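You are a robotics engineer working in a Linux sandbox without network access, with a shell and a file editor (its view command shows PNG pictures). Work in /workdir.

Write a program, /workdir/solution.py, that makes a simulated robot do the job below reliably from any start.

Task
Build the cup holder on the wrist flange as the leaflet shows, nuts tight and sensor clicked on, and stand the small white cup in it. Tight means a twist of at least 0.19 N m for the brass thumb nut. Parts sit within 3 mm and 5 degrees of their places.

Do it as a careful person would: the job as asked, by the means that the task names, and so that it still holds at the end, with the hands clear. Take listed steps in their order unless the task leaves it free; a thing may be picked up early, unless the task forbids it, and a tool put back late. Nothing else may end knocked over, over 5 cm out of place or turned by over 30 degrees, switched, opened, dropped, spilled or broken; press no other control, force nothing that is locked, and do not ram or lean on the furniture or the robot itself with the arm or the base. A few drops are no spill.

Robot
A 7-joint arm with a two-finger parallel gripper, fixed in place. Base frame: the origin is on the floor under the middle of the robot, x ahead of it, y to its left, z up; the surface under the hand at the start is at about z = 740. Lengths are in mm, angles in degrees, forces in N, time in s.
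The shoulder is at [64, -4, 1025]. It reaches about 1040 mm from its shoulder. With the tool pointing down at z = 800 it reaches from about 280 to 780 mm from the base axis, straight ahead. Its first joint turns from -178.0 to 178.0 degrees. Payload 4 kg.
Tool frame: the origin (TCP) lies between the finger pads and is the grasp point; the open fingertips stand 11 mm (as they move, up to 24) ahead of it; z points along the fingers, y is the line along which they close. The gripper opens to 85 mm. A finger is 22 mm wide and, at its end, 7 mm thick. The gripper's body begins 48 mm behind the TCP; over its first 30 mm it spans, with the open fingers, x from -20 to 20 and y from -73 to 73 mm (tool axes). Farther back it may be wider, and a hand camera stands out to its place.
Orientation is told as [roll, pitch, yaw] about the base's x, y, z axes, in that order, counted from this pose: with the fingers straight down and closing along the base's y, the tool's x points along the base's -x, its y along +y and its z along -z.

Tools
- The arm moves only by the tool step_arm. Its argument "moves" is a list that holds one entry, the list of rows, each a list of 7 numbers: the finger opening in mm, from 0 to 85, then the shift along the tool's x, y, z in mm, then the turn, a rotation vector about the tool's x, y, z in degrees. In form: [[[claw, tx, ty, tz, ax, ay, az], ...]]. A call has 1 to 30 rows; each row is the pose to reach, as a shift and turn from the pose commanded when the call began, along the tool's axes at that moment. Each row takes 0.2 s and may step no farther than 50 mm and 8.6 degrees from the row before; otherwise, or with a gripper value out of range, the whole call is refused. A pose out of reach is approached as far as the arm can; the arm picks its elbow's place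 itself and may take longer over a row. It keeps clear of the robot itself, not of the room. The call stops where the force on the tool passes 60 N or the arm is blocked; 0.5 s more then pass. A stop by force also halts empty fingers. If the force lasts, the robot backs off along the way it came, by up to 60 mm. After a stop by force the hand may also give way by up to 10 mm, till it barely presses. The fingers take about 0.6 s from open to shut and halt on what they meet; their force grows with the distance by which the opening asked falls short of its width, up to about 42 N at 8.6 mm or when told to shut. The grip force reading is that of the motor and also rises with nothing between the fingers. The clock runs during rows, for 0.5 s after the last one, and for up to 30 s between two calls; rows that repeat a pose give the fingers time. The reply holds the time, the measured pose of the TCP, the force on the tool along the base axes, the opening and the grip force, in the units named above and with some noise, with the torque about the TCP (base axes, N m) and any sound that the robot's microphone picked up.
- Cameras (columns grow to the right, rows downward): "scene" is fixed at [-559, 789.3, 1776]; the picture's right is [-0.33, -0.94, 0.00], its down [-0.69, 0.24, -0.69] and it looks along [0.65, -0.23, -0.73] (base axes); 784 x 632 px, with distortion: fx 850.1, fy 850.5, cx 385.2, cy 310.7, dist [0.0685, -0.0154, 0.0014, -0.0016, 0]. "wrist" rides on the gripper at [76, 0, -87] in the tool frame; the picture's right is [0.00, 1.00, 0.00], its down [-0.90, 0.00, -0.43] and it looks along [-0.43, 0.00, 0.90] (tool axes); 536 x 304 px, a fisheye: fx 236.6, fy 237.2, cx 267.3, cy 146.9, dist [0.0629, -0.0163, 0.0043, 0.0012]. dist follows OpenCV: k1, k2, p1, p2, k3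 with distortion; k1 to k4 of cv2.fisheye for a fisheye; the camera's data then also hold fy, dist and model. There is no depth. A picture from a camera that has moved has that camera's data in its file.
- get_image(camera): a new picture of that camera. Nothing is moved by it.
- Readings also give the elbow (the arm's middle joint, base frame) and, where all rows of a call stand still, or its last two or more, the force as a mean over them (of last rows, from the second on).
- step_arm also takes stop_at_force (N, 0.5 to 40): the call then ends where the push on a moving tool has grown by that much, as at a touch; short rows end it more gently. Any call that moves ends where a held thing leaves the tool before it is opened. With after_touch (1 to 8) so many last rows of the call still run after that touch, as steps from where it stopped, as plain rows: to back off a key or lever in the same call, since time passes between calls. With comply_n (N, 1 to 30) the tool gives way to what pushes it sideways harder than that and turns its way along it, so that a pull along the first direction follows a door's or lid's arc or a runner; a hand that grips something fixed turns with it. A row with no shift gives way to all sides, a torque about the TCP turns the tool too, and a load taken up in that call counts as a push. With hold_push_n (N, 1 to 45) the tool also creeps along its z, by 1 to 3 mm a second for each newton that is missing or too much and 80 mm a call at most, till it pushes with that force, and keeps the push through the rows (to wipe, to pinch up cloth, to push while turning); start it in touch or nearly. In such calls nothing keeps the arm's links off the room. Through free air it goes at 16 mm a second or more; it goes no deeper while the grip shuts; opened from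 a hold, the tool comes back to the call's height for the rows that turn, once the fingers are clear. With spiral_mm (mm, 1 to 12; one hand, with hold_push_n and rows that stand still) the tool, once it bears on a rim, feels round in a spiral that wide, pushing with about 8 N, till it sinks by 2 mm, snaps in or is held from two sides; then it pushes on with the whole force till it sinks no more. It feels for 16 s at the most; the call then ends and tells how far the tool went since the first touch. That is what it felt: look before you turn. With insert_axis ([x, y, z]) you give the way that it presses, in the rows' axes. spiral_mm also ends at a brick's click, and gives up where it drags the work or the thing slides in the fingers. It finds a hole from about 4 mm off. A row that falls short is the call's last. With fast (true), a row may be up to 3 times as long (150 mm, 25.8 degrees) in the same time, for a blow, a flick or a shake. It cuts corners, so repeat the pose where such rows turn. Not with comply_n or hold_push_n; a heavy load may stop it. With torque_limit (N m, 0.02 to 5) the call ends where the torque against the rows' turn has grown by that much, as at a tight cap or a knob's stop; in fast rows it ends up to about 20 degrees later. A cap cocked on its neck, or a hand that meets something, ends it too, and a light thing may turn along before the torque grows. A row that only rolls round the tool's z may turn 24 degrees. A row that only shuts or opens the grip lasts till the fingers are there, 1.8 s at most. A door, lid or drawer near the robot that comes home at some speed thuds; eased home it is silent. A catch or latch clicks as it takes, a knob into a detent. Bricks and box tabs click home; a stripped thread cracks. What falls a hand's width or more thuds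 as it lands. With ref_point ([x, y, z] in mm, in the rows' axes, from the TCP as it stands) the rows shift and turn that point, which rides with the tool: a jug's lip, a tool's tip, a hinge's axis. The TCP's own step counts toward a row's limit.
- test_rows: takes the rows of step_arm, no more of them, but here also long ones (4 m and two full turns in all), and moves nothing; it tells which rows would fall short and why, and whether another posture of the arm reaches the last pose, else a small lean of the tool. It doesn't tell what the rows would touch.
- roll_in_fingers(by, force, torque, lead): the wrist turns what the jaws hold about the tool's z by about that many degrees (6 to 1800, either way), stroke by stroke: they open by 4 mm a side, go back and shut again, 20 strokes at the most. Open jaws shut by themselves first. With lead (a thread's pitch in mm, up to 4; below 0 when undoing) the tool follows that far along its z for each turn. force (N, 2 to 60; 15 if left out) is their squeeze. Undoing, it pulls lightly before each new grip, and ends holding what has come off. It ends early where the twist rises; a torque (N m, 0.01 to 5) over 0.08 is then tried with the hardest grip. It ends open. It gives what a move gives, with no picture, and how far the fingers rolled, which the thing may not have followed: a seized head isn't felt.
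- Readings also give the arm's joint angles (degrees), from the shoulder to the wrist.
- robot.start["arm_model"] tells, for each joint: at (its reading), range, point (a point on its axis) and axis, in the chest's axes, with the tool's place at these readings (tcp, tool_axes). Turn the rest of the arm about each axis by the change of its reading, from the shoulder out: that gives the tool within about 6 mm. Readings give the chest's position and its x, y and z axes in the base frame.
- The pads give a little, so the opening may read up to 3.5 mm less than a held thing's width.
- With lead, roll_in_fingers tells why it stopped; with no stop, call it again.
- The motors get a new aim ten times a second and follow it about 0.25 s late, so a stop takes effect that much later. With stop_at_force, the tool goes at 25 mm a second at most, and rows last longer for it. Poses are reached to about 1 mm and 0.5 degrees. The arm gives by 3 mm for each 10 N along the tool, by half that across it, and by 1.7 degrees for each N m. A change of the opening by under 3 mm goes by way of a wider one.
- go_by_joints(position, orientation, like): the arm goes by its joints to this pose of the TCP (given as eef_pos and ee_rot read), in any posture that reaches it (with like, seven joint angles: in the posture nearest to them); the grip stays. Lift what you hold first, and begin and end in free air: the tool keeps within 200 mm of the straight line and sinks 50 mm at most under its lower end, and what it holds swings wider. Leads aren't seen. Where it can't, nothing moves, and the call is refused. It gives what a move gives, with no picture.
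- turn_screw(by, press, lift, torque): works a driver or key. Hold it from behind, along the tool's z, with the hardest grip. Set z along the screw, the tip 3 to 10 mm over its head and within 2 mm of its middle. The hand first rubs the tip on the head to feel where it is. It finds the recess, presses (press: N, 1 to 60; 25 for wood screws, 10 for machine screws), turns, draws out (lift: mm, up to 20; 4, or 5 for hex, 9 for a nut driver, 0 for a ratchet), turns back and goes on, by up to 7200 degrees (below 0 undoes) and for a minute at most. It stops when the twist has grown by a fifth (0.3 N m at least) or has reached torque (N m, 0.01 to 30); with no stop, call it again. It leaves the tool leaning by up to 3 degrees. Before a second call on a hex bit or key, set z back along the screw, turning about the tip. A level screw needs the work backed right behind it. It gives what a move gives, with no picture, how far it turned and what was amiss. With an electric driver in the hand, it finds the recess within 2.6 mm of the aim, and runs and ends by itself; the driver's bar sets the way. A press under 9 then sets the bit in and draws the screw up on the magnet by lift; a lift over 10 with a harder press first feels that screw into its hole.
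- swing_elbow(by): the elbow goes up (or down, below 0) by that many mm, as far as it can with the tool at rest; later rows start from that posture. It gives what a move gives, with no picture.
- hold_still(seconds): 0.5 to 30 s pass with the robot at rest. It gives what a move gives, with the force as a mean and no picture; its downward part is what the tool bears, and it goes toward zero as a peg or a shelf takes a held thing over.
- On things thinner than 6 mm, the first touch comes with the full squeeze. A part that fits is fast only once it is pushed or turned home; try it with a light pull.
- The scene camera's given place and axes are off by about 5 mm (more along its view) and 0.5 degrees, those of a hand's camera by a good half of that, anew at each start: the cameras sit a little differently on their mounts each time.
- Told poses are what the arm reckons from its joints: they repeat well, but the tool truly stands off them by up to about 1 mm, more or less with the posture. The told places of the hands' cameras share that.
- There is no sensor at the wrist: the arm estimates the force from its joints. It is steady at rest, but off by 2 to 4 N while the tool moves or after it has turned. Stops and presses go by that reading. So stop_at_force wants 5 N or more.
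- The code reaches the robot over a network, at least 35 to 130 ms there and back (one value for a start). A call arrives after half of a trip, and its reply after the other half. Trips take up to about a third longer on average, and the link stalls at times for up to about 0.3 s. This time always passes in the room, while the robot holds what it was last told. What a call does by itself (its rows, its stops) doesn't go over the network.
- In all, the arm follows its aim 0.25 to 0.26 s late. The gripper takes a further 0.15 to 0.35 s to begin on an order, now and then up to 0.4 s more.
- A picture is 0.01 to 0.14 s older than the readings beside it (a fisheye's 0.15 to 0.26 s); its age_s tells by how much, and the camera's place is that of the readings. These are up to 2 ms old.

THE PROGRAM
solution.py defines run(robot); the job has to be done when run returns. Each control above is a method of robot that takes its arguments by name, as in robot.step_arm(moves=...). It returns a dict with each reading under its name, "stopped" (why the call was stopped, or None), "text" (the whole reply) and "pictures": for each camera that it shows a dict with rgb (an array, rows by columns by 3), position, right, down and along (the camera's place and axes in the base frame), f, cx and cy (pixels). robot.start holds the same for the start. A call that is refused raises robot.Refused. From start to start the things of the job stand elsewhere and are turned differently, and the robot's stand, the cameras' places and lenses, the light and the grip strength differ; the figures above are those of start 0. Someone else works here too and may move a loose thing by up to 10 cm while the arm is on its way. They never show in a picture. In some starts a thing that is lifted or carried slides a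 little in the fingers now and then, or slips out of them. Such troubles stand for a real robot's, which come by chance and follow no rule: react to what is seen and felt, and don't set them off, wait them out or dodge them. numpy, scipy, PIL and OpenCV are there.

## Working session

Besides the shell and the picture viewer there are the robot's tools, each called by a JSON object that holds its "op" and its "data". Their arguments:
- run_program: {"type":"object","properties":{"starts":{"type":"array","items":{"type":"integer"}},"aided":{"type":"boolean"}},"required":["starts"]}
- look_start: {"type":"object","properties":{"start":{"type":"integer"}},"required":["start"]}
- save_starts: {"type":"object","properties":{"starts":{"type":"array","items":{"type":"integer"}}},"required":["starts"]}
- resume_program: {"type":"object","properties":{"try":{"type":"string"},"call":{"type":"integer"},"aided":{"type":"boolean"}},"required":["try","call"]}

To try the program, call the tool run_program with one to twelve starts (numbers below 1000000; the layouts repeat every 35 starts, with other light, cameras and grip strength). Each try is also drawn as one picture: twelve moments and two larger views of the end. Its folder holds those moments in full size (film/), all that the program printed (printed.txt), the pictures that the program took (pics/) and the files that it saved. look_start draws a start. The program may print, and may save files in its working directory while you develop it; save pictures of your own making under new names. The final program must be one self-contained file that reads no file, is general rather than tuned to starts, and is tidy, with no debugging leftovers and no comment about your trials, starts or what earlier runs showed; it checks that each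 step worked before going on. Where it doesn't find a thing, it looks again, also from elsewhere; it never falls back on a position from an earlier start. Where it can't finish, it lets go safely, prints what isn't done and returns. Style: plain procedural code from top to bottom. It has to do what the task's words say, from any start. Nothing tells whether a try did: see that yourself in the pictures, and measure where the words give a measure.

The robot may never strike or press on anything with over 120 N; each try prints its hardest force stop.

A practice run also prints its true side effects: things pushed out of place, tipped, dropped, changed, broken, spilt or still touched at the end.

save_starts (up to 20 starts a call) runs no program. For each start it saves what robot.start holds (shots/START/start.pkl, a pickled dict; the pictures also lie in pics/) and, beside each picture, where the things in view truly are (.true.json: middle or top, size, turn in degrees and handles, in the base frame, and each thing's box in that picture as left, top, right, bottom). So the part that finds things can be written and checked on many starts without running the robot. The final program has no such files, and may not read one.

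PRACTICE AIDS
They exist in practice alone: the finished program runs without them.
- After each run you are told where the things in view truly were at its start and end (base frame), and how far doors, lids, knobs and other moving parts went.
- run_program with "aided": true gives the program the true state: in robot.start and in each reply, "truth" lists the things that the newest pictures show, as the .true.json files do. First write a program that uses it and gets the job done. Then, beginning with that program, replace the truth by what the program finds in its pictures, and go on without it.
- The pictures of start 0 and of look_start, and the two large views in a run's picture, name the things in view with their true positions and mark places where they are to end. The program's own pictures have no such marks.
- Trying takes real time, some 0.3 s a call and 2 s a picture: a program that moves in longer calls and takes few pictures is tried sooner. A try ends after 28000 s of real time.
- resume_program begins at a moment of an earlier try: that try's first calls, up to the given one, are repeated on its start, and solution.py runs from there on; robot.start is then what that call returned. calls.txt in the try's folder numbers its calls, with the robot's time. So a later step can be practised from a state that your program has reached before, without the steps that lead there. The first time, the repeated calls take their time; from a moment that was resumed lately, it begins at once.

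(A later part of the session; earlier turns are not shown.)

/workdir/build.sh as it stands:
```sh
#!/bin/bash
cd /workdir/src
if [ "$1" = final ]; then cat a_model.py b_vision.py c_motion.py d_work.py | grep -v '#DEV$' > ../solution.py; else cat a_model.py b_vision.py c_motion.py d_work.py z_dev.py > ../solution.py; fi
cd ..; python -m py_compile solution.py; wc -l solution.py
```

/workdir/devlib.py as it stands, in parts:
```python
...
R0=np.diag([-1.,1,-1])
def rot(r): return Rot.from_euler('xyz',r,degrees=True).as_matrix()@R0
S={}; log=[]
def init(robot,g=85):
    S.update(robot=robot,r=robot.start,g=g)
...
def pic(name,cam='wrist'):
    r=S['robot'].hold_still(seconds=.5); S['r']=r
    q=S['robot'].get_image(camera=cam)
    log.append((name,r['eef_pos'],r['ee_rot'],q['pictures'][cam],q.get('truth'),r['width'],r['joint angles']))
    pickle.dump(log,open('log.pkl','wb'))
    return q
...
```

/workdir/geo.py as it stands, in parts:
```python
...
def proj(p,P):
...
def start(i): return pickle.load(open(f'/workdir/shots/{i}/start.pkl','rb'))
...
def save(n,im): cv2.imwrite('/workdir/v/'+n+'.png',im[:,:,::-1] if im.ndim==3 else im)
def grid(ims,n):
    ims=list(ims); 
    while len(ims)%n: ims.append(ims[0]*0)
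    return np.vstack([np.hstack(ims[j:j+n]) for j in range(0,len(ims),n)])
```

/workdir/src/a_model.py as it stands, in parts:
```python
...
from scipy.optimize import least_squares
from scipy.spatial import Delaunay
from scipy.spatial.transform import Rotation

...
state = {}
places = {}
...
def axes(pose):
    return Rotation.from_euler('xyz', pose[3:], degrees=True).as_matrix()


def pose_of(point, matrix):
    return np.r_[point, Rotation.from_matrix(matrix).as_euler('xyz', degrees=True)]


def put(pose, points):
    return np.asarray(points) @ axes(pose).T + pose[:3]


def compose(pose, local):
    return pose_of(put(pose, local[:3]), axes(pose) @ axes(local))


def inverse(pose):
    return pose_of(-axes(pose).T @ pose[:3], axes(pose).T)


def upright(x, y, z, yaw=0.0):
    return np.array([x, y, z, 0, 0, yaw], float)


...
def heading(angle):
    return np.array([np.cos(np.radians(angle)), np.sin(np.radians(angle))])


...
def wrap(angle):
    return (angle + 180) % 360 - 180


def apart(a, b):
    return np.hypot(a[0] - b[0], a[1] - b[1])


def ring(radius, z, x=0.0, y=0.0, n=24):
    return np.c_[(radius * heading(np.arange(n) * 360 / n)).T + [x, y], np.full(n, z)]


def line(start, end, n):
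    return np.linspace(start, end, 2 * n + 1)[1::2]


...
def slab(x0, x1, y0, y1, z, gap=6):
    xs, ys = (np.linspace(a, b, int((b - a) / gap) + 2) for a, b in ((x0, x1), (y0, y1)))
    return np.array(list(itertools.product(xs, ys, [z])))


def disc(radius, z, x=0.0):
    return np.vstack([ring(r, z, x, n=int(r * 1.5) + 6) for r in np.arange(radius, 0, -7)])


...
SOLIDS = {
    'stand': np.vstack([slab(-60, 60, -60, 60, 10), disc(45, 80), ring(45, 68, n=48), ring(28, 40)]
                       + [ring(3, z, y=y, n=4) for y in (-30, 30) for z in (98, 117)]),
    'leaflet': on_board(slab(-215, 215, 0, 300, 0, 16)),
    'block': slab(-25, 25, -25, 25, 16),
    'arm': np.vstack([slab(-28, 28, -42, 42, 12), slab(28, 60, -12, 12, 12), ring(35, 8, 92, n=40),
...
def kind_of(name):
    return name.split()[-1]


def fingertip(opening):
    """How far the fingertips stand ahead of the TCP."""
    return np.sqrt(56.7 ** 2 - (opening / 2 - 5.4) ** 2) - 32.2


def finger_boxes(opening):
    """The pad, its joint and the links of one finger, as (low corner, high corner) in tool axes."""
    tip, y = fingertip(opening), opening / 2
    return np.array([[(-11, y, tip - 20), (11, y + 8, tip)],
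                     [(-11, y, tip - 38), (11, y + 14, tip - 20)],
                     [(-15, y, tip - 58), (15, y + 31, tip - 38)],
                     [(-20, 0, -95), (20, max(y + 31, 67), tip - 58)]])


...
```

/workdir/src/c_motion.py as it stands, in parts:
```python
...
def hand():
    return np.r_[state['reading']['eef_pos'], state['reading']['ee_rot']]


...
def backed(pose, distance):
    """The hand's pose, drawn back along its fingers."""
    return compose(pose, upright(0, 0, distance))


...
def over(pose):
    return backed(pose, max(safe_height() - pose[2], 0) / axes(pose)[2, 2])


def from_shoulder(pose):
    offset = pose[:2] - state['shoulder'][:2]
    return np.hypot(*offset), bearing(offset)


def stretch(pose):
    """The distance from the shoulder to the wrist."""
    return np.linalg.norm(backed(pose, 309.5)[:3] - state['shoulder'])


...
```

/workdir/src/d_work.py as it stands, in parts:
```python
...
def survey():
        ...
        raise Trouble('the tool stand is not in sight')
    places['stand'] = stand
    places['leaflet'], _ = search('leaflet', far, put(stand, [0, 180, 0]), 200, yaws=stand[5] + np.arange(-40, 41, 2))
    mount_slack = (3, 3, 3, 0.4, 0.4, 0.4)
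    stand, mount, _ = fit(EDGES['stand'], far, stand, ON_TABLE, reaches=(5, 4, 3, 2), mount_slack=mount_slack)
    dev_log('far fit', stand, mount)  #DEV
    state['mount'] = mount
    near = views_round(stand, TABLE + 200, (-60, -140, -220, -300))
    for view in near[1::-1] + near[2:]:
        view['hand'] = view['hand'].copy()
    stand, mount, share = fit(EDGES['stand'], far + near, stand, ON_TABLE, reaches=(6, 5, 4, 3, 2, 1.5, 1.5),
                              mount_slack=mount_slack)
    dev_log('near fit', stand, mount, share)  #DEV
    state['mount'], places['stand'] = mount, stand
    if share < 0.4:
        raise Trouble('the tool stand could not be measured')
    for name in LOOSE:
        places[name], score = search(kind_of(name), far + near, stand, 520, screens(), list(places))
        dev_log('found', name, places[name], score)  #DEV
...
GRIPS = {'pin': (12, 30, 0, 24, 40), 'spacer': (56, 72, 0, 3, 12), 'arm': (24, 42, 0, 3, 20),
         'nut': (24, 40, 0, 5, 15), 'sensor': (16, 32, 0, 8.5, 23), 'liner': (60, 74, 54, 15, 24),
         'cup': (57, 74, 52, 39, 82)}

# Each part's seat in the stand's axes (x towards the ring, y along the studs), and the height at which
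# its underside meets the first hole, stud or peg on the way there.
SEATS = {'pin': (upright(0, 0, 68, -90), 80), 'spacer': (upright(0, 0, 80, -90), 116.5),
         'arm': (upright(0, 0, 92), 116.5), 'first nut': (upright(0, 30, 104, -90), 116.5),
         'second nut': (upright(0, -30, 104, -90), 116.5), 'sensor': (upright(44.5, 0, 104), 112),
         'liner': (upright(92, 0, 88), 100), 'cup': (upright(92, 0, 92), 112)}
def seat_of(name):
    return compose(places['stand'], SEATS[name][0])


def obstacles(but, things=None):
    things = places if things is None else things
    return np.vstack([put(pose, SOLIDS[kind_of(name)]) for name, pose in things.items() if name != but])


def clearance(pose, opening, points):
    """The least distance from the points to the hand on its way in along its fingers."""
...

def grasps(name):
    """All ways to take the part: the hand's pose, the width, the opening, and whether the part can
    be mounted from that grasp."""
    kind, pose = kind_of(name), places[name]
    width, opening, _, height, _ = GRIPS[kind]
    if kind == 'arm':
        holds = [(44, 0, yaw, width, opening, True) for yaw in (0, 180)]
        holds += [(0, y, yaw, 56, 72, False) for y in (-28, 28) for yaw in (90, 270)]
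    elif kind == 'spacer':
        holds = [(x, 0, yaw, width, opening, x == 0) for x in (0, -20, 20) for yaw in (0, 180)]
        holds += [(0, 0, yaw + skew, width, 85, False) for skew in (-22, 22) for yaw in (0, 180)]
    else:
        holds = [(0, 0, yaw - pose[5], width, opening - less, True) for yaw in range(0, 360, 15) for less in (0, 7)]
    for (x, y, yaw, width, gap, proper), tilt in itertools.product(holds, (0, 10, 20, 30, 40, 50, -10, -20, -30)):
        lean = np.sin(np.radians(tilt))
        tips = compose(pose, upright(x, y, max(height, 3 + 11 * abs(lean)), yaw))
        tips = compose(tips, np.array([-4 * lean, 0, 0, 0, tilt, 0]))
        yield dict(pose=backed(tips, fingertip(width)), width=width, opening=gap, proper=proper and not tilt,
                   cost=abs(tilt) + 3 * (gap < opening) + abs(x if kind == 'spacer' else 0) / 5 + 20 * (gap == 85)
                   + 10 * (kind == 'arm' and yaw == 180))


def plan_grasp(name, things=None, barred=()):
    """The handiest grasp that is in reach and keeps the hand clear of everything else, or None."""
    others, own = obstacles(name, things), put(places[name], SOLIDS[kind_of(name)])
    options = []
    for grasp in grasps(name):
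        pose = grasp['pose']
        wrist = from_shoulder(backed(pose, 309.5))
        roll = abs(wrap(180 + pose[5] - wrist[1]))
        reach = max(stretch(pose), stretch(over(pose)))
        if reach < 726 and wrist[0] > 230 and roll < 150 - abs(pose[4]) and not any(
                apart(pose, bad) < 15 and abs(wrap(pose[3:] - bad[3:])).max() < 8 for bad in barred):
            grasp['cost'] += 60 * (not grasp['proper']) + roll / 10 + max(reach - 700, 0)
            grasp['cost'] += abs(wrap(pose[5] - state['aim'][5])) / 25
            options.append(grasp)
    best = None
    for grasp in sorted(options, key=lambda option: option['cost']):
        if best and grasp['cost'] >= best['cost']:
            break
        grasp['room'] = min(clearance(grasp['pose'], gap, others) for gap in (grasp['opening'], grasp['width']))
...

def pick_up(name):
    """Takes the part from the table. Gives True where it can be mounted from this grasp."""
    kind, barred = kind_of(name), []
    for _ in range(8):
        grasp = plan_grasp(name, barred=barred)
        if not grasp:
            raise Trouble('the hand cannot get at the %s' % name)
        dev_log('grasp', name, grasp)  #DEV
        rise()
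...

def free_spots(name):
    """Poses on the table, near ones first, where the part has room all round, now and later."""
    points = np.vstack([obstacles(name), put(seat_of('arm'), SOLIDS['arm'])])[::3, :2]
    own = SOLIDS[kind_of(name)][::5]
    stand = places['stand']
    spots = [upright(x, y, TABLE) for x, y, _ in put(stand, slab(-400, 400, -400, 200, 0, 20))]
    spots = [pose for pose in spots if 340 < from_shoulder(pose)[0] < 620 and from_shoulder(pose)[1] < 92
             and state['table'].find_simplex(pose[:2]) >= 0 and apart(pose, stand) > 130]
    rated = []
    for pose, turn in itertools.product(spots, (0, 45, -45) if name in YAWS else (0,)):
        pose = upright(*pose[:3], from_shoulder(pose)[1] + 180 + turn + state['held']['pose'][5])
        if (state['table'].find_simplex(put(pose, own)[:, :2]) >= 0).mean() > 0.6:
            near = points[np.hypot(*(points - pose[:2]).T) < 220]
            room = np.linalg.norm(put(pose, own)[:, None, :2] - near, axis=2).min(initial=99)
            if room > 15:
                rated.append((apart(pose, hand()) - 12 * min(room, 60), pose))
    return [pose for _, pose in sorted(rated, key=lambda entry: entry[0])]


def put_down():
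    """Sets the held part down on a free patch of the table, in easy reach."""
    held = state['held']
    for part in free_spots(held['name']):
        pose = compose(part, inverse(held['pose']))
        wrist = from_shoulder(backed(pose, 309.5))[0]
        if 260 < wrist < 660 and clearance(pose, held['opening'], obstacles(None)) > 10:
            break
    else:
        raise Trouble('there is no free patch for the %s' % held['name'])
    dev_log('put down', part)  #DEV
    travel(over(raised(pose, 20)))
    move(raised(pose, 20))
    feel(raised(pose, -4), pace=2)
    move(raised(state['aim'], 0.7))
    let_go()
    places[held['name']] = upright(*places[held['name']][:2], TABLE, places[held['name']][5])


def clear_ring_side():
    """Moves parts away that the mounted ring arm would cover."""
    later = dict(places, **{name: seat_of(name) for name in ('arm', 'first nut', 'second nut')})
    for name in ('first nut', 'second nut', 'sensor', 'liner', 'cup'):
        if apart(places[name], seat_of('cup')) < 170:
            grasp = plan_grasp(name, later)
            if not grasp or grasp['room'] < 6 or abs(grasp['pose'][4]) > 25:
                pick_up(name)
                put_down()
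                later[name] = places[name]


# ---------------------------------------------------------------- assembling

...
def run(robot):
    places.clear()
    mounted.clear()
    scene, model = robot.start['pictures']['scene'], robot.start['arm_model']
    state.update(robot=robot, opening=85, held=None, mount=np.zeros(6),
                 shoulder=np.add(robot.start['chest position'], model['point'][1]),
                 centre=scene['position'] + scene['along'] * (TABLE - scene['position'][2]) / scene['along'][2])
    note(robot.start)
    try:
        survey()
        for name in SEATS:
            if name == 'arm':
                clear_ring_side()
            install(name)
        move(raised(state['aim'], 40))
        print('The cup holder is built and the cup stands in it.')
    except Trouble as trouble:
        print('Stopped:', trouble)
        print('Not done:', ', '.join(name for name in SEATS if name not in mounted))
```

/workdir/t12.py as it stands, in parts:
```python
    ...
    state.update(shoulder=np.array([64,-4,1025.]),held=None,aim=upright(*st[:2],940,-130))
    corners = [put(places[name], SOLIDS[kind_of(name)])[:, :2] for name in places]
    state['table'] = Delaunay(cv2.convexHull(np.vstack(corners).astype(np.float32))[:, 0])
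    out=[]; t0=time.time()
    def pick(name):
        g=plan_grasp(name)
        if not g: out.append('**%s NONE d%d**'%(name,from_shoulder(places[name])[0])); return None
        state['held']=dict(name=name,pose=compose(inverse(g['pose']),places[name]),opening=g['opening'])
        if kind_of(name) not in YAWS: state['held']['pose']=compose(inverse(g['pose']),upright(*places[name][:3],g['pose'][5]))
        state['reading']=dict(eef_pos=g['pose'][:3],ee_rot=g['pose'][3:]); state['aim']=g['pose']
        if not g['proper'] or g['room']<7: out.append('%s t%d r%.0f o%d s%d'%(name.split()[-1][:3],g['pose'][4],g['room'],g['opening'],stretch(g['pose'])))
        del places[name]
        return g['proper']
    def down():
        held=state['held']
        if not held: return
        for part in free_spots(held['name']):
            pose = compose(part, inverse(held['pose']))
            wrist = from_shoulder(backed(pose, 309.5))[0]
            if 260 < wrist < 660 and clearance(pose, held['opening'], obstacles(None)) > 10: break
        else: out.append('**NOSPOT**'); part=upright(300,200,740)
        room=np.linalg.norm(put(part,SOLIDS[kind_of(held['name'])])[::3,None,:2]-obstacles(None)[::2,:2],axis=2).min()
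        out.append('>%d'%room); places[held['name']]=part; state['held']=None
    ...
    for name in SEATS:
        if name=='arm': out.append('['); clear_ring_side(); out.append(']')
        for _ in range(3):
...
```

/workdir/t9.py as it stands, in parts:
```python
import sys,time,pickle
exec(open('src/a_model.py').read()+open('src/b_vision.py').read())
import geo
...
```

```bash
cd /workdir; cat > body.py <<'E'
def run(robot):
    init(robot); s=robot.start['pictures']['scene']
    for k,(P,ax) in enumerate((([150,520,1010],'y'),([150,520,1010],'x'))):
        v=np.array(P,float)-s['position']; v/=np.linalg.norm(v)
        z=np.array([0,0,-1.]); z=z-v*(z@v); z/=np.linalg.norm(z)
        side=np.cross(v,z); z=z*.5+side*.866*np.sign(side[1]); z/=np.linalg.norm(z)
        for sg in (1,-1):
            if ax=='y': y=sg*v; x=np.cross(y,z)
            else: x=sg*v; y=np.cross(z,x)
            e=Rot.from_matrix(np.c_[x,y,z]@R0).as_euler('xyz',degrees=True)
            try: S['r']=robot.go_by_joints(position=list(map(float,np.array(P)+70*z)),orientation=e.tolist())
            except robot.Refused as r: print(r); continue
            for g in (85,30):
                S['g']=g; S['r']=robot.step_arm(moves=[[[g,0,0,0,0,0,0]]]); pic(ax,'scene')
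            if ax=='y': break
    S['r']=robot.swing_elbow(by=100); print(S['r']['text'][-400:])
E
cat devlib.py body.py > solution.py
```

```text
(no output)
```

{"op": "run_program", "data": {"starts": [0]}}

```text
start 0: the program ran to its end; ended at 38 s after 22 calls; force stops 0; side effects: none; picture: runs/013_start0/film.png
truly, at the start (base frame, mm): brass centring pin middle [255.0, 834.0, 760.0], turned -40.0 degrees; black spacer plate middle [277.0, 401.0, 746.0], turned 169.0 degrees; beige ring arm middle [90.0, 648.0, 750.0], turned 76.0 degrees; blue ring liner middle [479.0, 391.0, 752.0], turned -124.0 degrees; small white vanilla cup middle [400.0, 280.0, 781.0], turned -135.0 degrees; brass thumb nut middle [318.0, 605.0, 747.0], turned -83.0 degrees; brass thumb nut middle [521.0, 320.0, 747.0], turned -49.0 degrees; orange cup sensor middle [476.0, 235.0, 751.0], turned -175.0 degrees; steel pin block middle [191.0, 502.0, 748.0], turned -45.0 degrees
truly, at the end (base frame, mm): brass centring pin middle [255.0, 834.0, 760.0], turned -40.0 degrees; black spacer plate middle [277.0, 401.0, 746.0], turned 169.0 degrees; beige ring arm middle [90.0, 648.0, 750.0], turned 76.0 degrees; blue ring liner middle [479.0, 391.0, 752.0], turned -124.0 degrees; brass thumb nut middle [318.0, 605.0, 747.0], turned -83.0 degrees; brass thumb nut middle [521.0, 320.0, 747.0], turned -49.0 degrees; steel pin block middle [191.0, 502.0, 748.0], turned -45.0 degrees; leaflet middle [531.0, 721.0, 873.0], turned -62.0 degrees
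5
eef_pos: [148.3, 585.5, 984.9]
ee_rot: [60.1, 45.4, -21.0]
wrist_force: [-2.2, 1.3, -1.5]
wrist_torque: [0.03, -0.09, -0.69]
width: 30.0
gripper_force: 0.1
joint angles: [72.0, 29.6, 0.1, 131.3, 23.4, -51.8, 32.5]
elbow: [129.1, 195.9, 1390.9]
out of reach, approached as far as the arm can: row 1
chest position: [-0.0, -0.1, 1024.8]
chest axes: [[1.0, 0.0, 0.0], [0.0, 1.0, 0.0], [0.0, 0.0, 1.0]]
```

```bash
cd /workdir; cat > t14.py <<'E'
from geo import *
from devlib import rot,tip
L=pickle.load(open('runs/013_start0/log.pkl','rb'))
ims=[]
for l in L[:4]:
    p=l[3]; R=rot(l[2]); a=np.arange(-110,110,.5); z=np.arange(-220,40,.5); A,Z=np.meshgrid(a,z)
    Q=np.stack([A,0*A,Z] if l[0]=='y' else [0*A,A,Z],-1)@R.T+l[1]
    uv=proj(p,Q).astype(np.float32); im=cv2.remap(p['rgb'],uv[...,0],uv[...,1],cv2.INTER_CUBIC); im=(255*(im/255.)**.7).astype(np.uint8)
    o=im.copy()
    for x in range(-100,101,20): cv2.line(o,((x+110)*2,0),((x+110)*2,520),(255,0,0) if x else (0,0,255)); cv2.putText(im,str(x),((x+110)*2-12,515),0,.35,(0,0,255))
    for x in range(-200,30,20): cv2.line(o,(0,(x+220)*2),(440,(x+220)*2),(255,0,0) if x else (0,0,255)); cv2.putText(im,str(x),(0,(x+220)*2),0,.35,(0,0,255))
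    ims.append(cv2.addWeighted(im,.7,o,.3,0))
save('hand',grid(ims,4))
E
python t14.py
```

```text
(no output)
```

View /workdir/v/hand.png

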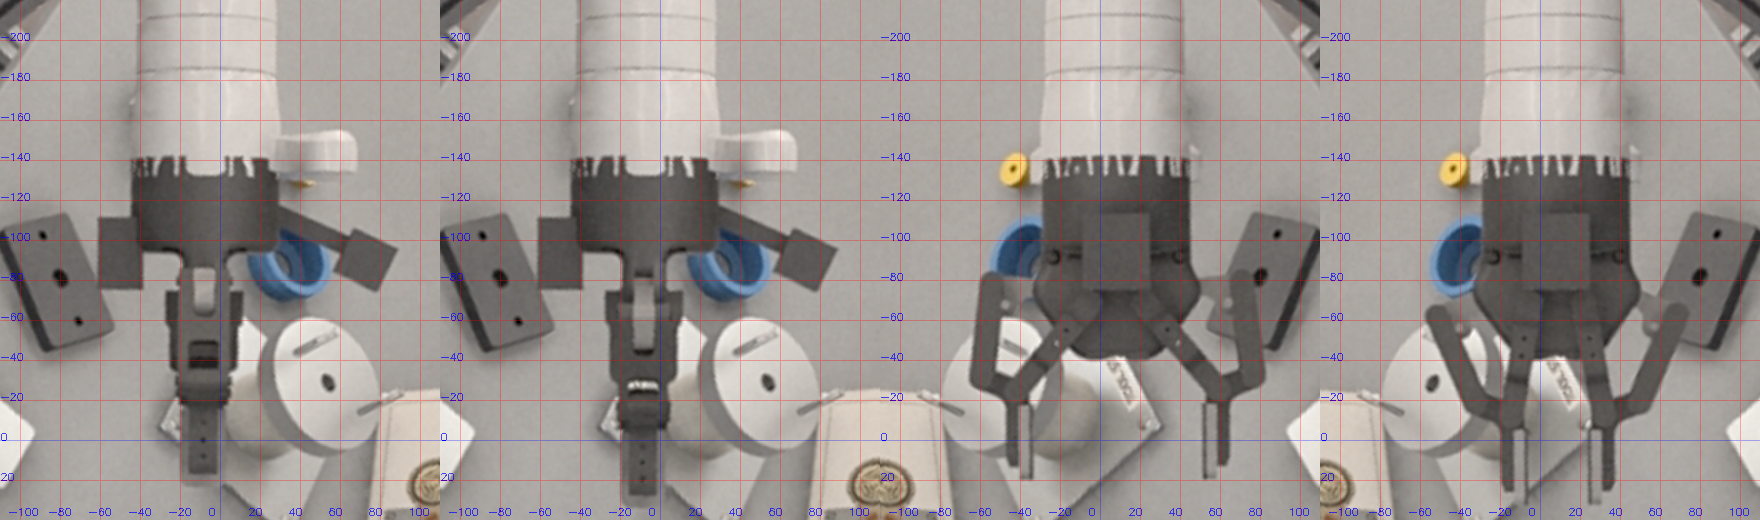

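```bash
cd /workdir; python - <<'E'
s=open('src/a_model.py').read()
a=s.index("    return np.array([[(-11, y, tip - 20)")
s=s[:a]+'''    outer = max(y + 31, 67)
    return np.array([[(-11, y, tip - 38), (11, y + 8, tip)],
                     [(-14, y, tip - 55), (14, y + 31, tip - 38)],
                     [(-20, 0, tip - 72), (20, (y + 31 + outer) / 2, tip - 53)],
                     [(-20, 0, -104), (20, outer, tip - 72)]])


# Half of the gripper's body, its socket, the camera with its bracket and housing, and the wrist.
HAND_BOXES = np.array([[(-38, 0, -220), (38, 38, -103)], [(-54, 0, -122), (0, 18, -84)],
                       [(62, 0, -116), (98, 14, -83)], [(0, 0, -128), (70, 10, -105)],
                       [(0, 0, -165), (77, 50, -142)], [(-55, 0, -370), (55, 55, -220)]], float)


'''
s=s.replace("""    return Rotation.from_euler('xyz', pose[3:], degrees=True).as_matrix()
""","""    (ca, cb, cc), (sa, sb, sc) = heading(pose[3:]).tolist()
    return np.array([[cb * cc, sa * sb * cc - ca * sc, ca * sb * cc + sa * sc],
                     [cb * sc, sa * sb * sc + ca * cc, ca * sb * sc - sa * cc],
                     [-sb, sa * cb, ca * cb]])
""")
s=s.replace("""    return np.r_[point, Rotation.from_matrix(matrix).as_euler('xyz', degrees=True)]
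""","""    angles = np.arctan2([matrix[2, 1], -matrix[2, 0], matrix[1, 0]],
                        [matrix[2, 2], np.hypot(matrix[0, 0], matrix[1, 0]), matrix[0, 0]])
    return np.concatenate([point, np.degrees(angles)])
""")
s=s.replace("slab(-60, 60, -60, 60, 10), disc(45, 80), ring(45, 68, n=48), ring(28, 40)]","slab(-60, 60, -60, 60, 8), ring(72, 11, n=8)[1::2], ring(28, 40), ring(45, 68, n=48),\n                        disc(45, 80)]")
open('src/a_model.py','w').write(s)
s=open('src/d_work.py').read()
a=s.index("def grasps(name):"); b=s.index("def pick_up(name):")
s=s[:a]+'''def grasps(name):
    """The ways to take the part, plain ones first: a cost, the fingertips' pose on the part, the width,
    the opening, and whether the part can be mounted from that grasp."""
    kind = kind_of(name)
    width, opening, _, height, _ = GRIPS[kind]
    if kind == 'arm':
        holds = [(yaw / 18, (44, 0, yaw), width, opening, True) for yaw in (0, 180)]
        holds += [(5, (0, y, yaw), 56, 72, False) for y in (-28, 28) for yaw in (90, 270)]
    elif kind == 'spacer':
        holds = [(abs(x) / 4, (x, 0, yaw), width, opening, x == 0) for x in (0, -20, 20) for yaw in (0, 180)]
        holds += [(20, (0, 0, yaw + skew), width, 85, False) for skew in (-22, 22) for yaw in (0, 180)]
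    else:
        yaws = np.arange(0, 360, 15) + places['stand'][5] - places[name][5]
        holds = [(3 * abs(shift) + less, (*(shift * heading(yaw)), yaw), width, opening - less, shift == 0)
                 for yaw in yaws for less in (0, 7) for shift in ((0, -6, 6) if width < 30 else (0,))]
    ways = []
    for (cost, (x, y, yaw), width, opening, proper), tilt in itertools.product(holds, TILTS):
        lean = np.sin(np.radians(tilt))
        tips = np.r_[[x, y] - 4 * lean * heading(yaw), max(height, 3 + 11 * abs(lean)), 0, tilt, yaw]
        proper = proper and tilt == 0
        ways.append((cost + abs(tilt) + 60 * (not proper), tips, width, opening, proper))
    return sorted(ways, key=lambda way: way[0])


def plan_grasp(name, things=None, barred=()):
    """The handiest grasp that is in reach and keeps the hand clear of everything else, or None."""
    others, own = obstacles(name, things), put(places[name], SOLIDS[kind_of(name)])
    best, least = None, np.inf
    for cost, tips, width, opening, proper in grasps(name):
        if cost >= least:
            break
        pose = backed(compose(places[name], tips), fingertip(width))
        radius, azimuth = from_shoulder(backed(pose, 309.5))
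        roll, reach = abs(wrap(180 + pose[5] - azimuth)), max(stretch(pose), stretch(over(pose)))
        cost += roll / 10 + max(roll - 140, 0) + max(reach - 700, 0) + abs(wrap(pose[5] - state['aim'][5])) / 25
        if cost >= least or reach > 728 or radius < 230 or roll > 170 - abs(pose[4]) or any(
                apart(pose, bad) < 15 and abs(wrap(pose[3:] - bad[3:])).max() < 4 for bad in barred):
            continue
        room = min(clearance(pose, gap, others) for gap in (opening, width))
        cost += 2 * max(9 - room, 0) ** 2
        if room > 1 and cost < least and (opening == 85 or clearance(pose, opening, own) > 1.5):
            best, least = dict(pose=pose, width=width, opening=opening, proper=proper, room=room, cost=cost), cost
    return best


'''+s[b:]
s=s.replace("""'sensor': (16, 32, 0, 8.5, 23)""","""'sensor': (16, 32, 0, 11, 23)""")
s=s.replace("""         'cup': (57, 74, 52, 39, 82)}
""","""         'cup': (57, 74, 52, 39, 82)}
TILTS = (0, 5, 10, 20, 30, 40, 50, -5, -10, -20, -30)
""")
a=s.index("def clear_ring_side():"); b=s.index("# ---------------------------------------------------------------- assembling")
s=s[:a]+'''def clear_the_way():
    """Moves those parts away from the stand that would be hard to take once their turn has come."""
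    waiting = [name for name in SEATS if name not in mounted]
    for name in waiting[:0:-1] * 2:
        if min(apart(places[name], places['stand']), apart(places[name], seat_of('cup'))) < 150:
            later = dict(places, **{other: seat_of(other) for other in waiting[:waiting.index(name)]})
            then, now = plan_grasp(name, later), plan_grasp(name)
            if now and (not then or then['cost'] > now['cost'] + 75 * now['proper'] + 10):
                pick_up(name)
                put_down()


'''+s[b:]
s=s.replace("""            if name == 'arm':
                clear_ring_side()
""","""            if name in ('pin', 'arm'):
                clear_the_way()
""")
s=s.replace("""    for view in near[1::-1] + near[2:]:
        view['hand'] = view['hand'].copy()
""","")
open('src/d_work.py','w').write(s)
s=open('t12.py').read()
s=s.replace("if name=='arm': out.append('['); clear_ring_side(); out.append(']')","if name in('pin','arm'): out.append('['); clear_the_way(); out.append(']')")
s=s.replace("if not g['proper'] or g['room']<7:","if not g['proper'] or g['room']<6:")
open('t12.py','w').write(s)
E
./build.sh; python t12.py
```

```text
983 solution.py
0  pin t29 r78 o30 s695 >62  lin t20 r11 o74 s469 >56 2s
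1   arm t5 r99 o72 s662 >65 nut t0 r8 o40 s565 >73 5s
2 [ >49 ]  1s
3  spa t20 r99 o85 s687 >63  arm t10 r99 o42 s688 >46 1s
4   arm t20 r40 o72 s689 >54 nut t10 r10 o40 s590 >66 2s
5   arm t29 r99 o42 s669 >79 1s
7 [ >58 ]  arm t10 r99 o72 s683 >91 2s
8   arm t10 r99 o72 s676 >67 1s
9   1s
11   arm t29 r99 o42 s672 >67 1s
12 [ sen t0 r3 o25 s590 >72 ]  3s
13 [ >71 ] pin t5 r51 o30 s687 >55  1s
14   arm t0 r18 o72 s661 >59 nut t0 r4 o40 s549 2s
15 [ nut t5 r5 o40 s693 >63 ] spa t29 r71 o85 s701 >62  arm t10 r99 o72 s698 >51 2s
16  pin t20 r43 o30 s658 >64  1s
17 [ >58 ]  3s
18 [ >64 ]  1s
19   arm t0 r99 o72 s659 >124 sen t20 r11 o32 s401 >60 2s
20  pin t9 r31 o30 s672 >63  arm t29 r99 o72 s702 >62 1s
21  spa t10 r50 o85 s674 >69  arm t29 r99 o72 s690 >46 nut t5 r7 o40 s577 >75 2s
22 [ >50 ]  arm t29 r99 o42 s703 >78 sen t4 r27 o32 s680 >59 2s
23 [ >66 ]  arm t20 r67 o42 s675 >61 1s
24  pin t20 r75 o30 s692 >77 spa t20 r99 o85 s704 >44  arm t0 r9 o72 s661 >25 1s
25  spa t10 r99 o72 s690 >80  cup t9 r9 o74 s450 >61 1s
26 [ >48 ]  arm t10 r99 o42 s708 >64 3s
27   arm t39 r99 o42 s676 >73 nut t10 r19 o40 s663 >54 sen t29 r7 o32 s378 >61 6s
28 [ >37 sen t-4 r6 o32 s683 >26 ]  arm t20 r69 o72 s683 >69 nut t5 r6 o40 s519 >65 11s
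29   0s
30 [ >106 ] pin t20 r99 o30 s708 >67  cup t10 r99 o74 s672 >186 1s
31  spa t5 r9 o72 s688 >59  nut t10 r9 o40 s599 >56 lin t10 r7 o74 s710 >57 cup t20 r99 o74 s665 >60 2s
32   arm t10 r94 o72 s672 >24 sen t40 r7 o32 s456 >60 cup t5 r62 o74 s681 >89 6s
33   arm t10 r99 o42 s680 >72 1s
```

```bash
cd /workdir; python - <<'E'
s=open('src/d_work.py').read()
s=s.replace("then['cost'] > now['cost'] + 75 * now['proper'] + 10","then['cost'] > now['cost'] + 25")
s=s.replace("""    corners = [put(places[name], SOLIDS[kind_of(name)])[:, :2] for name in places]
    state['table'] = Delaunay(cv2.convexHull(np.vstack(corners).astype(np.float32))[:, 0])
""","""    spread = put(inverse(stand), obstacles(None))[:, :2]
    state['table'] = spread.min(axis=0), spread.max(axis=0)
""")
a=s.index("def free_spots(name):"); b=s.index("def put_down():")
s=s[:a]+'''def free_spots(held):
    """Poses for the held part, roomy and near ones first, within the span of table that the things lay on."""
    stand, (low, high) = places['stand'], state['table']
    points = np.vstack([obstacles(None), put(seat_of('arm'), SOLIDS['arm'])])[::3, :2]
    own = SOLIDS[kind_of(held['name'])][::5]
    rated = []
    for point in put(stand, slab(low[0], high[0], low[1], 60, 0, 20)):
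        radius, azimuth = from_shoulder(point)
        if 330 < radius < 620 and azimuth < 92 and apart(point, stand) > 130:
            for turn in (180, 135, 225):
                pose = upright(*point, azimuth + turn + held['pose'][5])
                outline = put(pose, own)
                near = points[np.hypot(*(points - point[:2]).T) < 200]
                room = np.linalg.norm(outline[:, None, :2] - near, axis=2).min(initial=99)
                local = put(inverse(stand), outline)[:, :2]
                if room > 15 and (local > low).all() and (local < high).all():
                    rated.append((apart(pose, hand()) - 12 * min(room, 60) + abs(turn - 180) / 5, pose))
    return [pose for _, pose in sorted(rated, key=lambda entry: entry[0])]


'''+s[b:]
s=s.replace("free_spots(held['name'])","free_spots(held)")
open('src/d_work.py','w').write(s)
s=open('src/a_model.py').read()
s=s.replace("from scipy.spatial import Delaunay\n","")
open('src/a_model.py','w').write(s)
s=open('t12.py').read()
s=s.replace("free_spots(held['name'])","free_spots(held)")
a=s.index("    corners ="); b=s.index("    out=[]")
s=s[:a]+"    spread = put(inverse(st), obstacles(None))[:, :2]; state['table'] = spread.min(axis=0), spread.max(axis=0)\n"+s[b:]
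open('t12.py','w').write(s)
E
./build.sh; (python t12.py > t12.out 2>&1 &)
```

```text
983 solution.py
```

{"op": "run_program", "data": {"starts": [0], "aided": true}}

```text
start 0: the program ran to its end; ended at 803 s after 368 calls; force stops 0; side effects: none; picture: runs/014_start0/film.png
truly, at the start (base frame, mm): brass centring pin middle [255.0, 834.0, 760.0], turned -40.0 degrees; black spacer plate middle [277.0, 401.0, 746.0], turned 169.0 degrees; beige ring arm middle [90.0, 648.0, 750.0], turned 76.0 degrees; blue ring liner middle [479.0, 391.0, 752.0], turned -124.0 degrees; small white vanilla cup middle [400.0, 280.0, 781.0], turned -135.0 degrees; brass thumb nut middle [318.0, 605.0, 747.0], turned -83.0 degrees; brass thumb nut middle [521.0, 320.0, 747.0], turned -49.0 degrees; orange cup sensor middle [476.0, 235.0, 751.0], turned -175.0 degrees; steel pin block middle [191.0, 502.0, 748.0], turned -45.0 degrees
truly, at the end (base frame, mm): brass centring pin middle [417.0, 502.0, 828.0], turned -69.0 degrees; black spacer plate middle [417.0, 503.0, 826.0], turned 135.0 degrees; beige ring arm middle [452.0, 467.0, 842.0], turned -45.0 degrees; blue ring liner middle [482.0, 437.0, 838.0], turned 9.0 degrees; small white vanilla cup middle [482.0, 437.0, 870.0], turned -45.0 degrees; brass thumb nut middle [438.0, 523.0, 851.0], turned -151.0 degrees; brass thumb nut middle [396.0, 481.0, 851.0], turned -66.0 degrees; orange cup sensor middle [448.0, 471.0, 856.0], turned -70.0 degrees; leaflet middle [531.0, 721.0, 873.0], turned -62.0 degrees; steel pin block middle [191.0, 502.0, 748.0], turned -45.0 degrees
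Trying again: the liner does not go onto its seat
The cup holder is built and the cup stands in it.
```

```bash
cd /workdir; grep -c . t12.out; grep -E '\*\*|>[0-3][0-9] |Error' t12.out; grep -v '^#     ' runs/014*/out.txt | grep -v '# picture' | cut -c1-220 | head -120
```

```text
32
0 [ >36 ] pin t29 r78 o30 s695 >63  1s
4 [ >71 ]  arm t20 r40 o72 s689 >23 1s
14   arm t0 r18 o72 s661 **NOSPOT** >22 nut t0 r4 o40 s549 1s
21 [ >61 ] spa t10 r50 o85 s674 >50  arm t29 r99 o72 s690 >31 1s
24  pin t20 r75 o30 s692 >63 spa t20 r99 o85 s704 >39  arm t0 r9 o72 s661 >17 1s
28 [ >64 sen t-4 r6 o32 s683 >51 ]  arm t20 r75 o72 s683 **NOSPOT** >94 nut t5 r6 o40 s519 >58 12s
32 [ sen t0 r5 o32 s560 >64 ]  arm t10 r94 o72 s672 >19 cup t5 r62 o74 s681 >86 2s
# stand [412.82 502.04 740.     0.     0.   -42.28] 0.82345796
# far fit [417.71 505.26 740.     0.    -0.   -44.96] [-0.08 -1.24 -7.8  -0.13  0.44  0.13]
# near fit [417.38 502.35 740.     0.    -0.   -45.1 ] [-1.42 -0.51 -6.78 -0.17  0.29  0.29] 0.7985232067510548
# found arm [ 78.38 598.35 740.     0.     0.    76.  ] 1.2275082
# found spacer [279.38 403.35 740.     0.     0.    80.  ] 0.9231183
# found liner [479.38 392.35 740.     0.     0.     0.  ] 0.94805145
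# found cup [399.38 278.35 740.     0.     0.     0.  ] 1.39866
# found block [191.38 502.35 740.     0.     0.    48.  ] 0.6218211
# found first nut [317.38 606.35 740.     0.     0.     0.  ] 1.0272992
# found second nut [521.38 320.35 740.     0.     0.     0.  ] 0.84967643
# found sensor [475.38 236.35 740.     0.     0.     0.  ] 0.9006212
# found pin [255.38 834.35 740.     0.     0.     0.  ] 0.58924043
# grasp liner {'pose': array([ 479.38,  392.35,  773.89,    0.  ,   -0.  , -135.1 ]), 'width': 60, 'opening': 74, 'proper': True, 'room': np.float64(10.417038969033698), 'cost': np.float64(4.512206540528124)}
# spot spacer [293.63 415.38 740.     0.    -0.   168.46] 0.76 0.28 moved 18.7
# spot cup [414.11 288.79 740.     0.    -0.     0.  ] 1.01 0.38 moved 18.1
# spot second nut [521.08 320.59 740.     0.    -0.     0.  ] 1.15 0.8 moved 0.4
# spot sensor [363.38 124.35 740.     0.     0.     0.  ] 0.0 1 moved 158.4
# spot liner [479.74 391.58 740.     0.    -0.     0.  ] 0.98 1.0 moved 0.9
# low [479.61 390.81 740.     0.    -0.     0.  ] 0.9875
# both [479.83 391.16 740.43   0.    -0.     0.  ]
# held {'name': 'liner', 'pose': array([  0.02,   0.  , -33.6 ,   0.1 ,   0.1 ,   0.  ]), 'width': 58.4, 'opening': 74}
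# put down [362.17 361.33 740.     0.     0.   275.75]
# grasp pin {'pose': array([ 252.71,  824.45,  785.21,    0.  ,   30.  , -105.1 ]), 'width': 12, 'opening': 30, 'proper': False, 'room': np.float64(85.46335196179729), 'cost': np.float64(91.10295940036603)}
# spot pin [254.9  835.29 740.     0.    -0.     0.  ] 0.99 0.89 moved 1.1
# low [255.32 835.32 740.     0.    -0.     0.  ] 0.33816425120772947
# both [254.97 835.39 739.74   0.    -0.     0.  ]
# held {'name': 'pin', 'pose': array([ 13.54,   0.59, -44.33,   0.12, -29.8 ,  -0.06]), 'width': 12.0, 'opening': 30}
# put down [210.78 597.71 740.     0.     0.   256.2 ]
# grasp pin {'pose': array([ 211.48,  598.83,  788.5 ,    0.  ,   -0.  , -105.1 ]), 'width': 12, 'opening': 30, 'proper': True, 'room': np.float64(54.385488124798115), 'cost': np.float64(0.19250447437690696)}
# spot arm [ 77.61 600.9  740.     0.    -0.    75.9 ] 1.16 0.96 moved 2.7
# spot spacer [279.38 490.35 740.     0.     0.    90.  ] 0.45 1 moved 87.0
# spot block [191.38 502.35 740.     0.     0.    42.  ] 0.57 1 moved 0.0
# spot first nut [319.23 605.25 740.     0.    -0.     0.  ] 1.04 0.83 moved 2.2
# spot pin [210.84 597.7  740.     0.    -0.     0.  ] 0.99 0.62 moved 1.3
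# low [210.93 597.53 740.     0.    -0.     0.  ] 0.75
# both [210.63 596.55 737.02   0.    -0.     0.  ]
# held {'name': 'pin', 'pose': array([ -0.03,   0.  , -48.6 ,   0.3 ,   0.  ,   0.  ]), 'width': 12.0, 'opening': 30}
# in hand [-0.59  0.03  0.04  0.    0.    0.  ] 0.5333333333333333
# short 12.100896369776251 [ 0.36  0.36 12.1   0.   -0.2   0.2 ]
# short after spiral 0.0008963697762283118 [-1.94 -0.94  0.    0.6   0.7   0.  ]
# MOUNTED pin [-0.47  0.08  0.5   0.    0.    0.  ] 0.7450980392156863 0.8982554
# grasp spacer {'pose': array([ 279.38,  403.35,  762.8 ,    0.  ,   -0.  , -100.  ]), 'width': 56, 'opening': 72, 'proper': True, 'room': np.float64(17.349585764775956), 'cost': np.float64(3.193166978692254)}
# spot liner [363.78 361.35 740.     0.    -0.     0.  ] 0.99 1.0 moved 1.0
# spot cup [404.9  286.85 740.     0.    -0.     0.  ] 0.93 0.46 moved 9.4
# spot block [191.38 502.35 740.     0.     0.    42.  ] 0.77 1 moved 0.0
# spot first nut [227.23 507.25 740.     0.     0.     0.  ] 0.02 1 moved 134.4
# spot spacer [276.81 401.78 740.     0.    -0.    78.49] 0.84 1.0 moved 3.0
# low [277.06 401.32 740.     0.    -0.    78.55] 1.0
# both [277.02 401.56 740.32   0.    -0.    78.51]
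# held {'name': 'spacer', 'pose': array([   0.49,    0.  ,  -23.  ,    0.  ,    0.1 , -180.  ]), 'width': 56.0, 'opening': 72}
# in hand [ 0.    0.61 -0.01 -0.    0.   -0.  ] 0.7307692307692307
# short 0.10171259354558515 [ 0.05  0.38  0.1   0.   -0.    0.2 ]
# MOUNTED spacer [ 0.26  0.59 -0.01  0.    0.    0.  ] 0.7222222222222222 1.104336
# grasp arm {'pose': array([  88.33,  643.57,  767.11,    0.  ,   -0.  , -104.1 ]), 'width': 24, 'opening': 42, 'proper': True, 'room': np.float64(99.0), 'cost': np.float64(12.423399219720764)}
# spot block [191.38 502.35 740.     0.     0.    42.  ] 0.68 1 moved 0.0
# spot arm [ 78.05 601.18 740.     0.    -0.    75.84] 1.18 0.97 moved 0.5
# low [ 77.92 600.79 740.     0.    -0.    75.83] 0.9888888888888889
# both [ 78.01 601.02 740.57   0.    -0.    75.85]
# held {'name': 'arm', 'pose': array([ 44.73,   0.  , -27.18,   0.  ,  -0.1 , 180.  ]), 'width': 24.0, 'opening': 42}
# in hand [ 0.12  0.21  1.23 -0.   -0.    0.  ] 0.9452054794520548
# short 0.19999972341099692 [ 0.12 -0.22  0.2  -0.   -0.1   0.1 ]
# MOUNTED arm [-0.05 -0.15  0.86  0.    0.    0.  ] 0.941747572815534 0.7243833
# grasp first nut {'pose': array([ 319.23,  605.25,  769.11,    0.  ,   -0.  , -120.1 ]), 'width': 24, 'opening': 40, 'proper': True, 'room': np.float64(27.33176683455522), 'cost': np.float64(4.950421177799141)}
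# spot block [207.38 532.35 740.     0.     0.    30.  ] 0.26 1 moved 34.0
# spot first nut [318.57 605.5  740.     0.    -0.     0.  ] 1.11 1.0 moved 0.7
# low [318.57 604.98 740.     0.    -0.     0.  ] 0.85
# both [318.94 605.8  741.45   0.    -0.     0.  ]
# grasp first nut {'pose': array([ 318.94,  605.8 ,  769.11,    0.  ,   -0.  , -120.1 ]), 'width': 24, 'opening': 40, 'proper': True, 'room': np.float64(27.92244000617004), 'cost': np.float64(0.7402472641726939)}
# spot block [207.38 532.35 740.     0.     0.    30.  ] 0.31 1 moved 34.0
# spot first nut [377.95 680.19 740.     0.    -0.     0.  ] 1.05 1.0 moved 95.0
# grasp first nut {'pose': array([ 376.2 ,  677.17,  768.75,    0.  ,   10.  , -120.1 ]), 'width': 24, 'opening': 40, 'proper': False, 'room': np.float64(33.37610337302416), 'cost': np.float64(70.5887933495843)}
# spot first nut [377.86 679.77 740.     0.    -0.     0.  ] 1.19 1.0 moved 0.4
# low [377.65 679.11 740.     0.    -0.     0.  ] 0.8214285714285714
# both [378.   679.89 741.9    0.    -0.     0.  ]
# held {'name': 'first nut', 'pose': array([  1.38,   0.27, -29.01,  -0.  , -10.1 ,   0.  ]), 'width': 24.8, 'opening': 40}
# put down [294.24 570.23 740.     0.     0.   248.12]
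# grasp first nut {'pose': array([ 294.75,  570.16,  769.11,    0.  ,   -0.  , -105.1 ]), 'width': 24, 'opening': 40, 'proper': True, 'room': np.float64(25.426746645374976), 'cost': np.float64(0.9445891342207204)}
# spot liner [251.78 249.35 740.     0.     0.     0.  ] 0.0 1 moved 158.4
# spot block [189.38 502.35 740.     0.     0.    42.  ] 0.41 1 moved 2.0
# spot first nut [294.16 570.27 740.     0.    -0.     0.  ] 1.0 1.0 moved 0.6
# low [294.56 569.63 740.     0.    -0.     0.  ] 0.847457627118644
# both [294.64 570.5  741.37   0.    -0.     0.  ]
# held {'name': 'first nut', 'pose': array([  0.66,   0.  , -28.7 ,   0.1 ,   0.1 ,   0.  ]), 'width': 24.0, 'opening': 40}
# in hand [1.31 0.59 0.06 0.   0.   0.  ] 0.7209302325581395
# short 0.20086201312903995 [0.14 0.42 0.2  0.   0.1  0.1 ]
# twist 0.08 -0.04
# twist 0.06 -0.04
# twist 0.13 -0.04
# free -0.09
# MOUNTED first nut [ 0.2  -0.05  1.22  0.    0.    0.  ] 0.7796610169491526 1.0079116
# grasp second nut {'pose': array([ 521.08,  320.59,  769.11,    0.  ,   -0.  , -150.1 ]), 'width': 24, 'opening': 40, 'proper': True, 'room': np.float64(18.634572768152943), 'cost': np.float64(1.3839963285547983)}
# spot liner [370.06 361.13 740.     0.    -0.     0.  ] 0.53 0.43 moved 6.3
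# spot cup [430.9  290.85 740.     0.     0.     0.  ] 0.74 1 moved 26.3
# spot sensor [485.38 244.35 740.     0.     0.     0.  ] 0.23 1 moved 12.8
# spot second nut [520.71 320.63 740.     0.    -0.     0.  ] 1.02 1.0 moved 0.4
# low [520.64 320.21 740.     0.    -0.     0.  ] 0.8305084745762712
# both [521.08 320.55 740.92   0.    -0.     0.  ]
# held {'name': 'second nut', 'pose': array([ -0.33,   0.  , -29.9 ,  -0.2 ,   0.1 ,   0.  ]), 'width': 24.4, 'opening': 40}
# in hand [-0.26  0.22  1.98 -0.   -0.   -0.  ] 0.75
# short 0.000831289458574247 [ 0.25 -0.05  0.    0.1   0.1   0.  ]
# twist 0.18 0.1
# twist 0.14 0.1
# twist 0.06 0.1
# free -0.01
# MOUNTED second nut [ 0.29 -0.43  0.64  0.    0.    0.  ] 0.6949152542372882 1.085344
# grasp sensor {'pose': array([ 475.38,  236.35,  775.44,    0.  ,   -0.  , -150.1 ]), 'width': 16, 'opening': 32, 'proper': True, 'room': np.float64(9.232307105627866), 'cost': np.float64(0.8691750868598416)}
# spot liner [369.34 358.68 740.     0.    -0.     0.  ] 0.98 0.39 moved 2.6
# spot cup [399.58 279.99 740.     0.    -0.     0.  ] 1.53 0.8 moved 8.7
# spot sensor [475.73 235.49 740.     0.    -0.     0.  ] 0.88 0.88 moved 0.9
# low [476.02 235.26 740.     0.    -0.     0.  ] 0.8974358974358975
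# both [475.92 235.35 739.97   0.    -0.     0.  ]
# held {'name': 'sensor', 'pose': array([ -0.04,   0.  , -35.6 ,  -0.  ,  -0.1 ,   0.  ]), 'width': 16.0, 'opening': 32}
# in hand [ 0.66  0.09  0.13 -0.   -0.   -0.  ] 0.7647058823529411
# short 0.0 [-0.46  0.45  0.   -0.   -0.1   0.2 ]
# MOUNTED sensor [0.16 0.31 0.01 0.   0.   0.  ] 0.8717948717948718 0.9867326
# grasp liner {'pose': array([ 369.34,  358.68,  773.89,    0.  ,   -0.  , -120.1 ]), 'width': 60, 'opening': 74, 'proper': True, 'room': np.float64(10.609141077472383), 'cost': np.float64(4.010031381476198)}
# spot cup [400.13 279.64 740.     0.    -0.     0.  ] 1.03 0.95 moved 0.7
# spot liner [363.6 361.4 740.    0.   -0.    0. ] 0.98 1.0 moved 6.3
# low [363.69 360.76 740.     0.    -0.     0.  ] 0.9875
# both [363.78 361.13 740.47   0.    -0.     0.  ]
```

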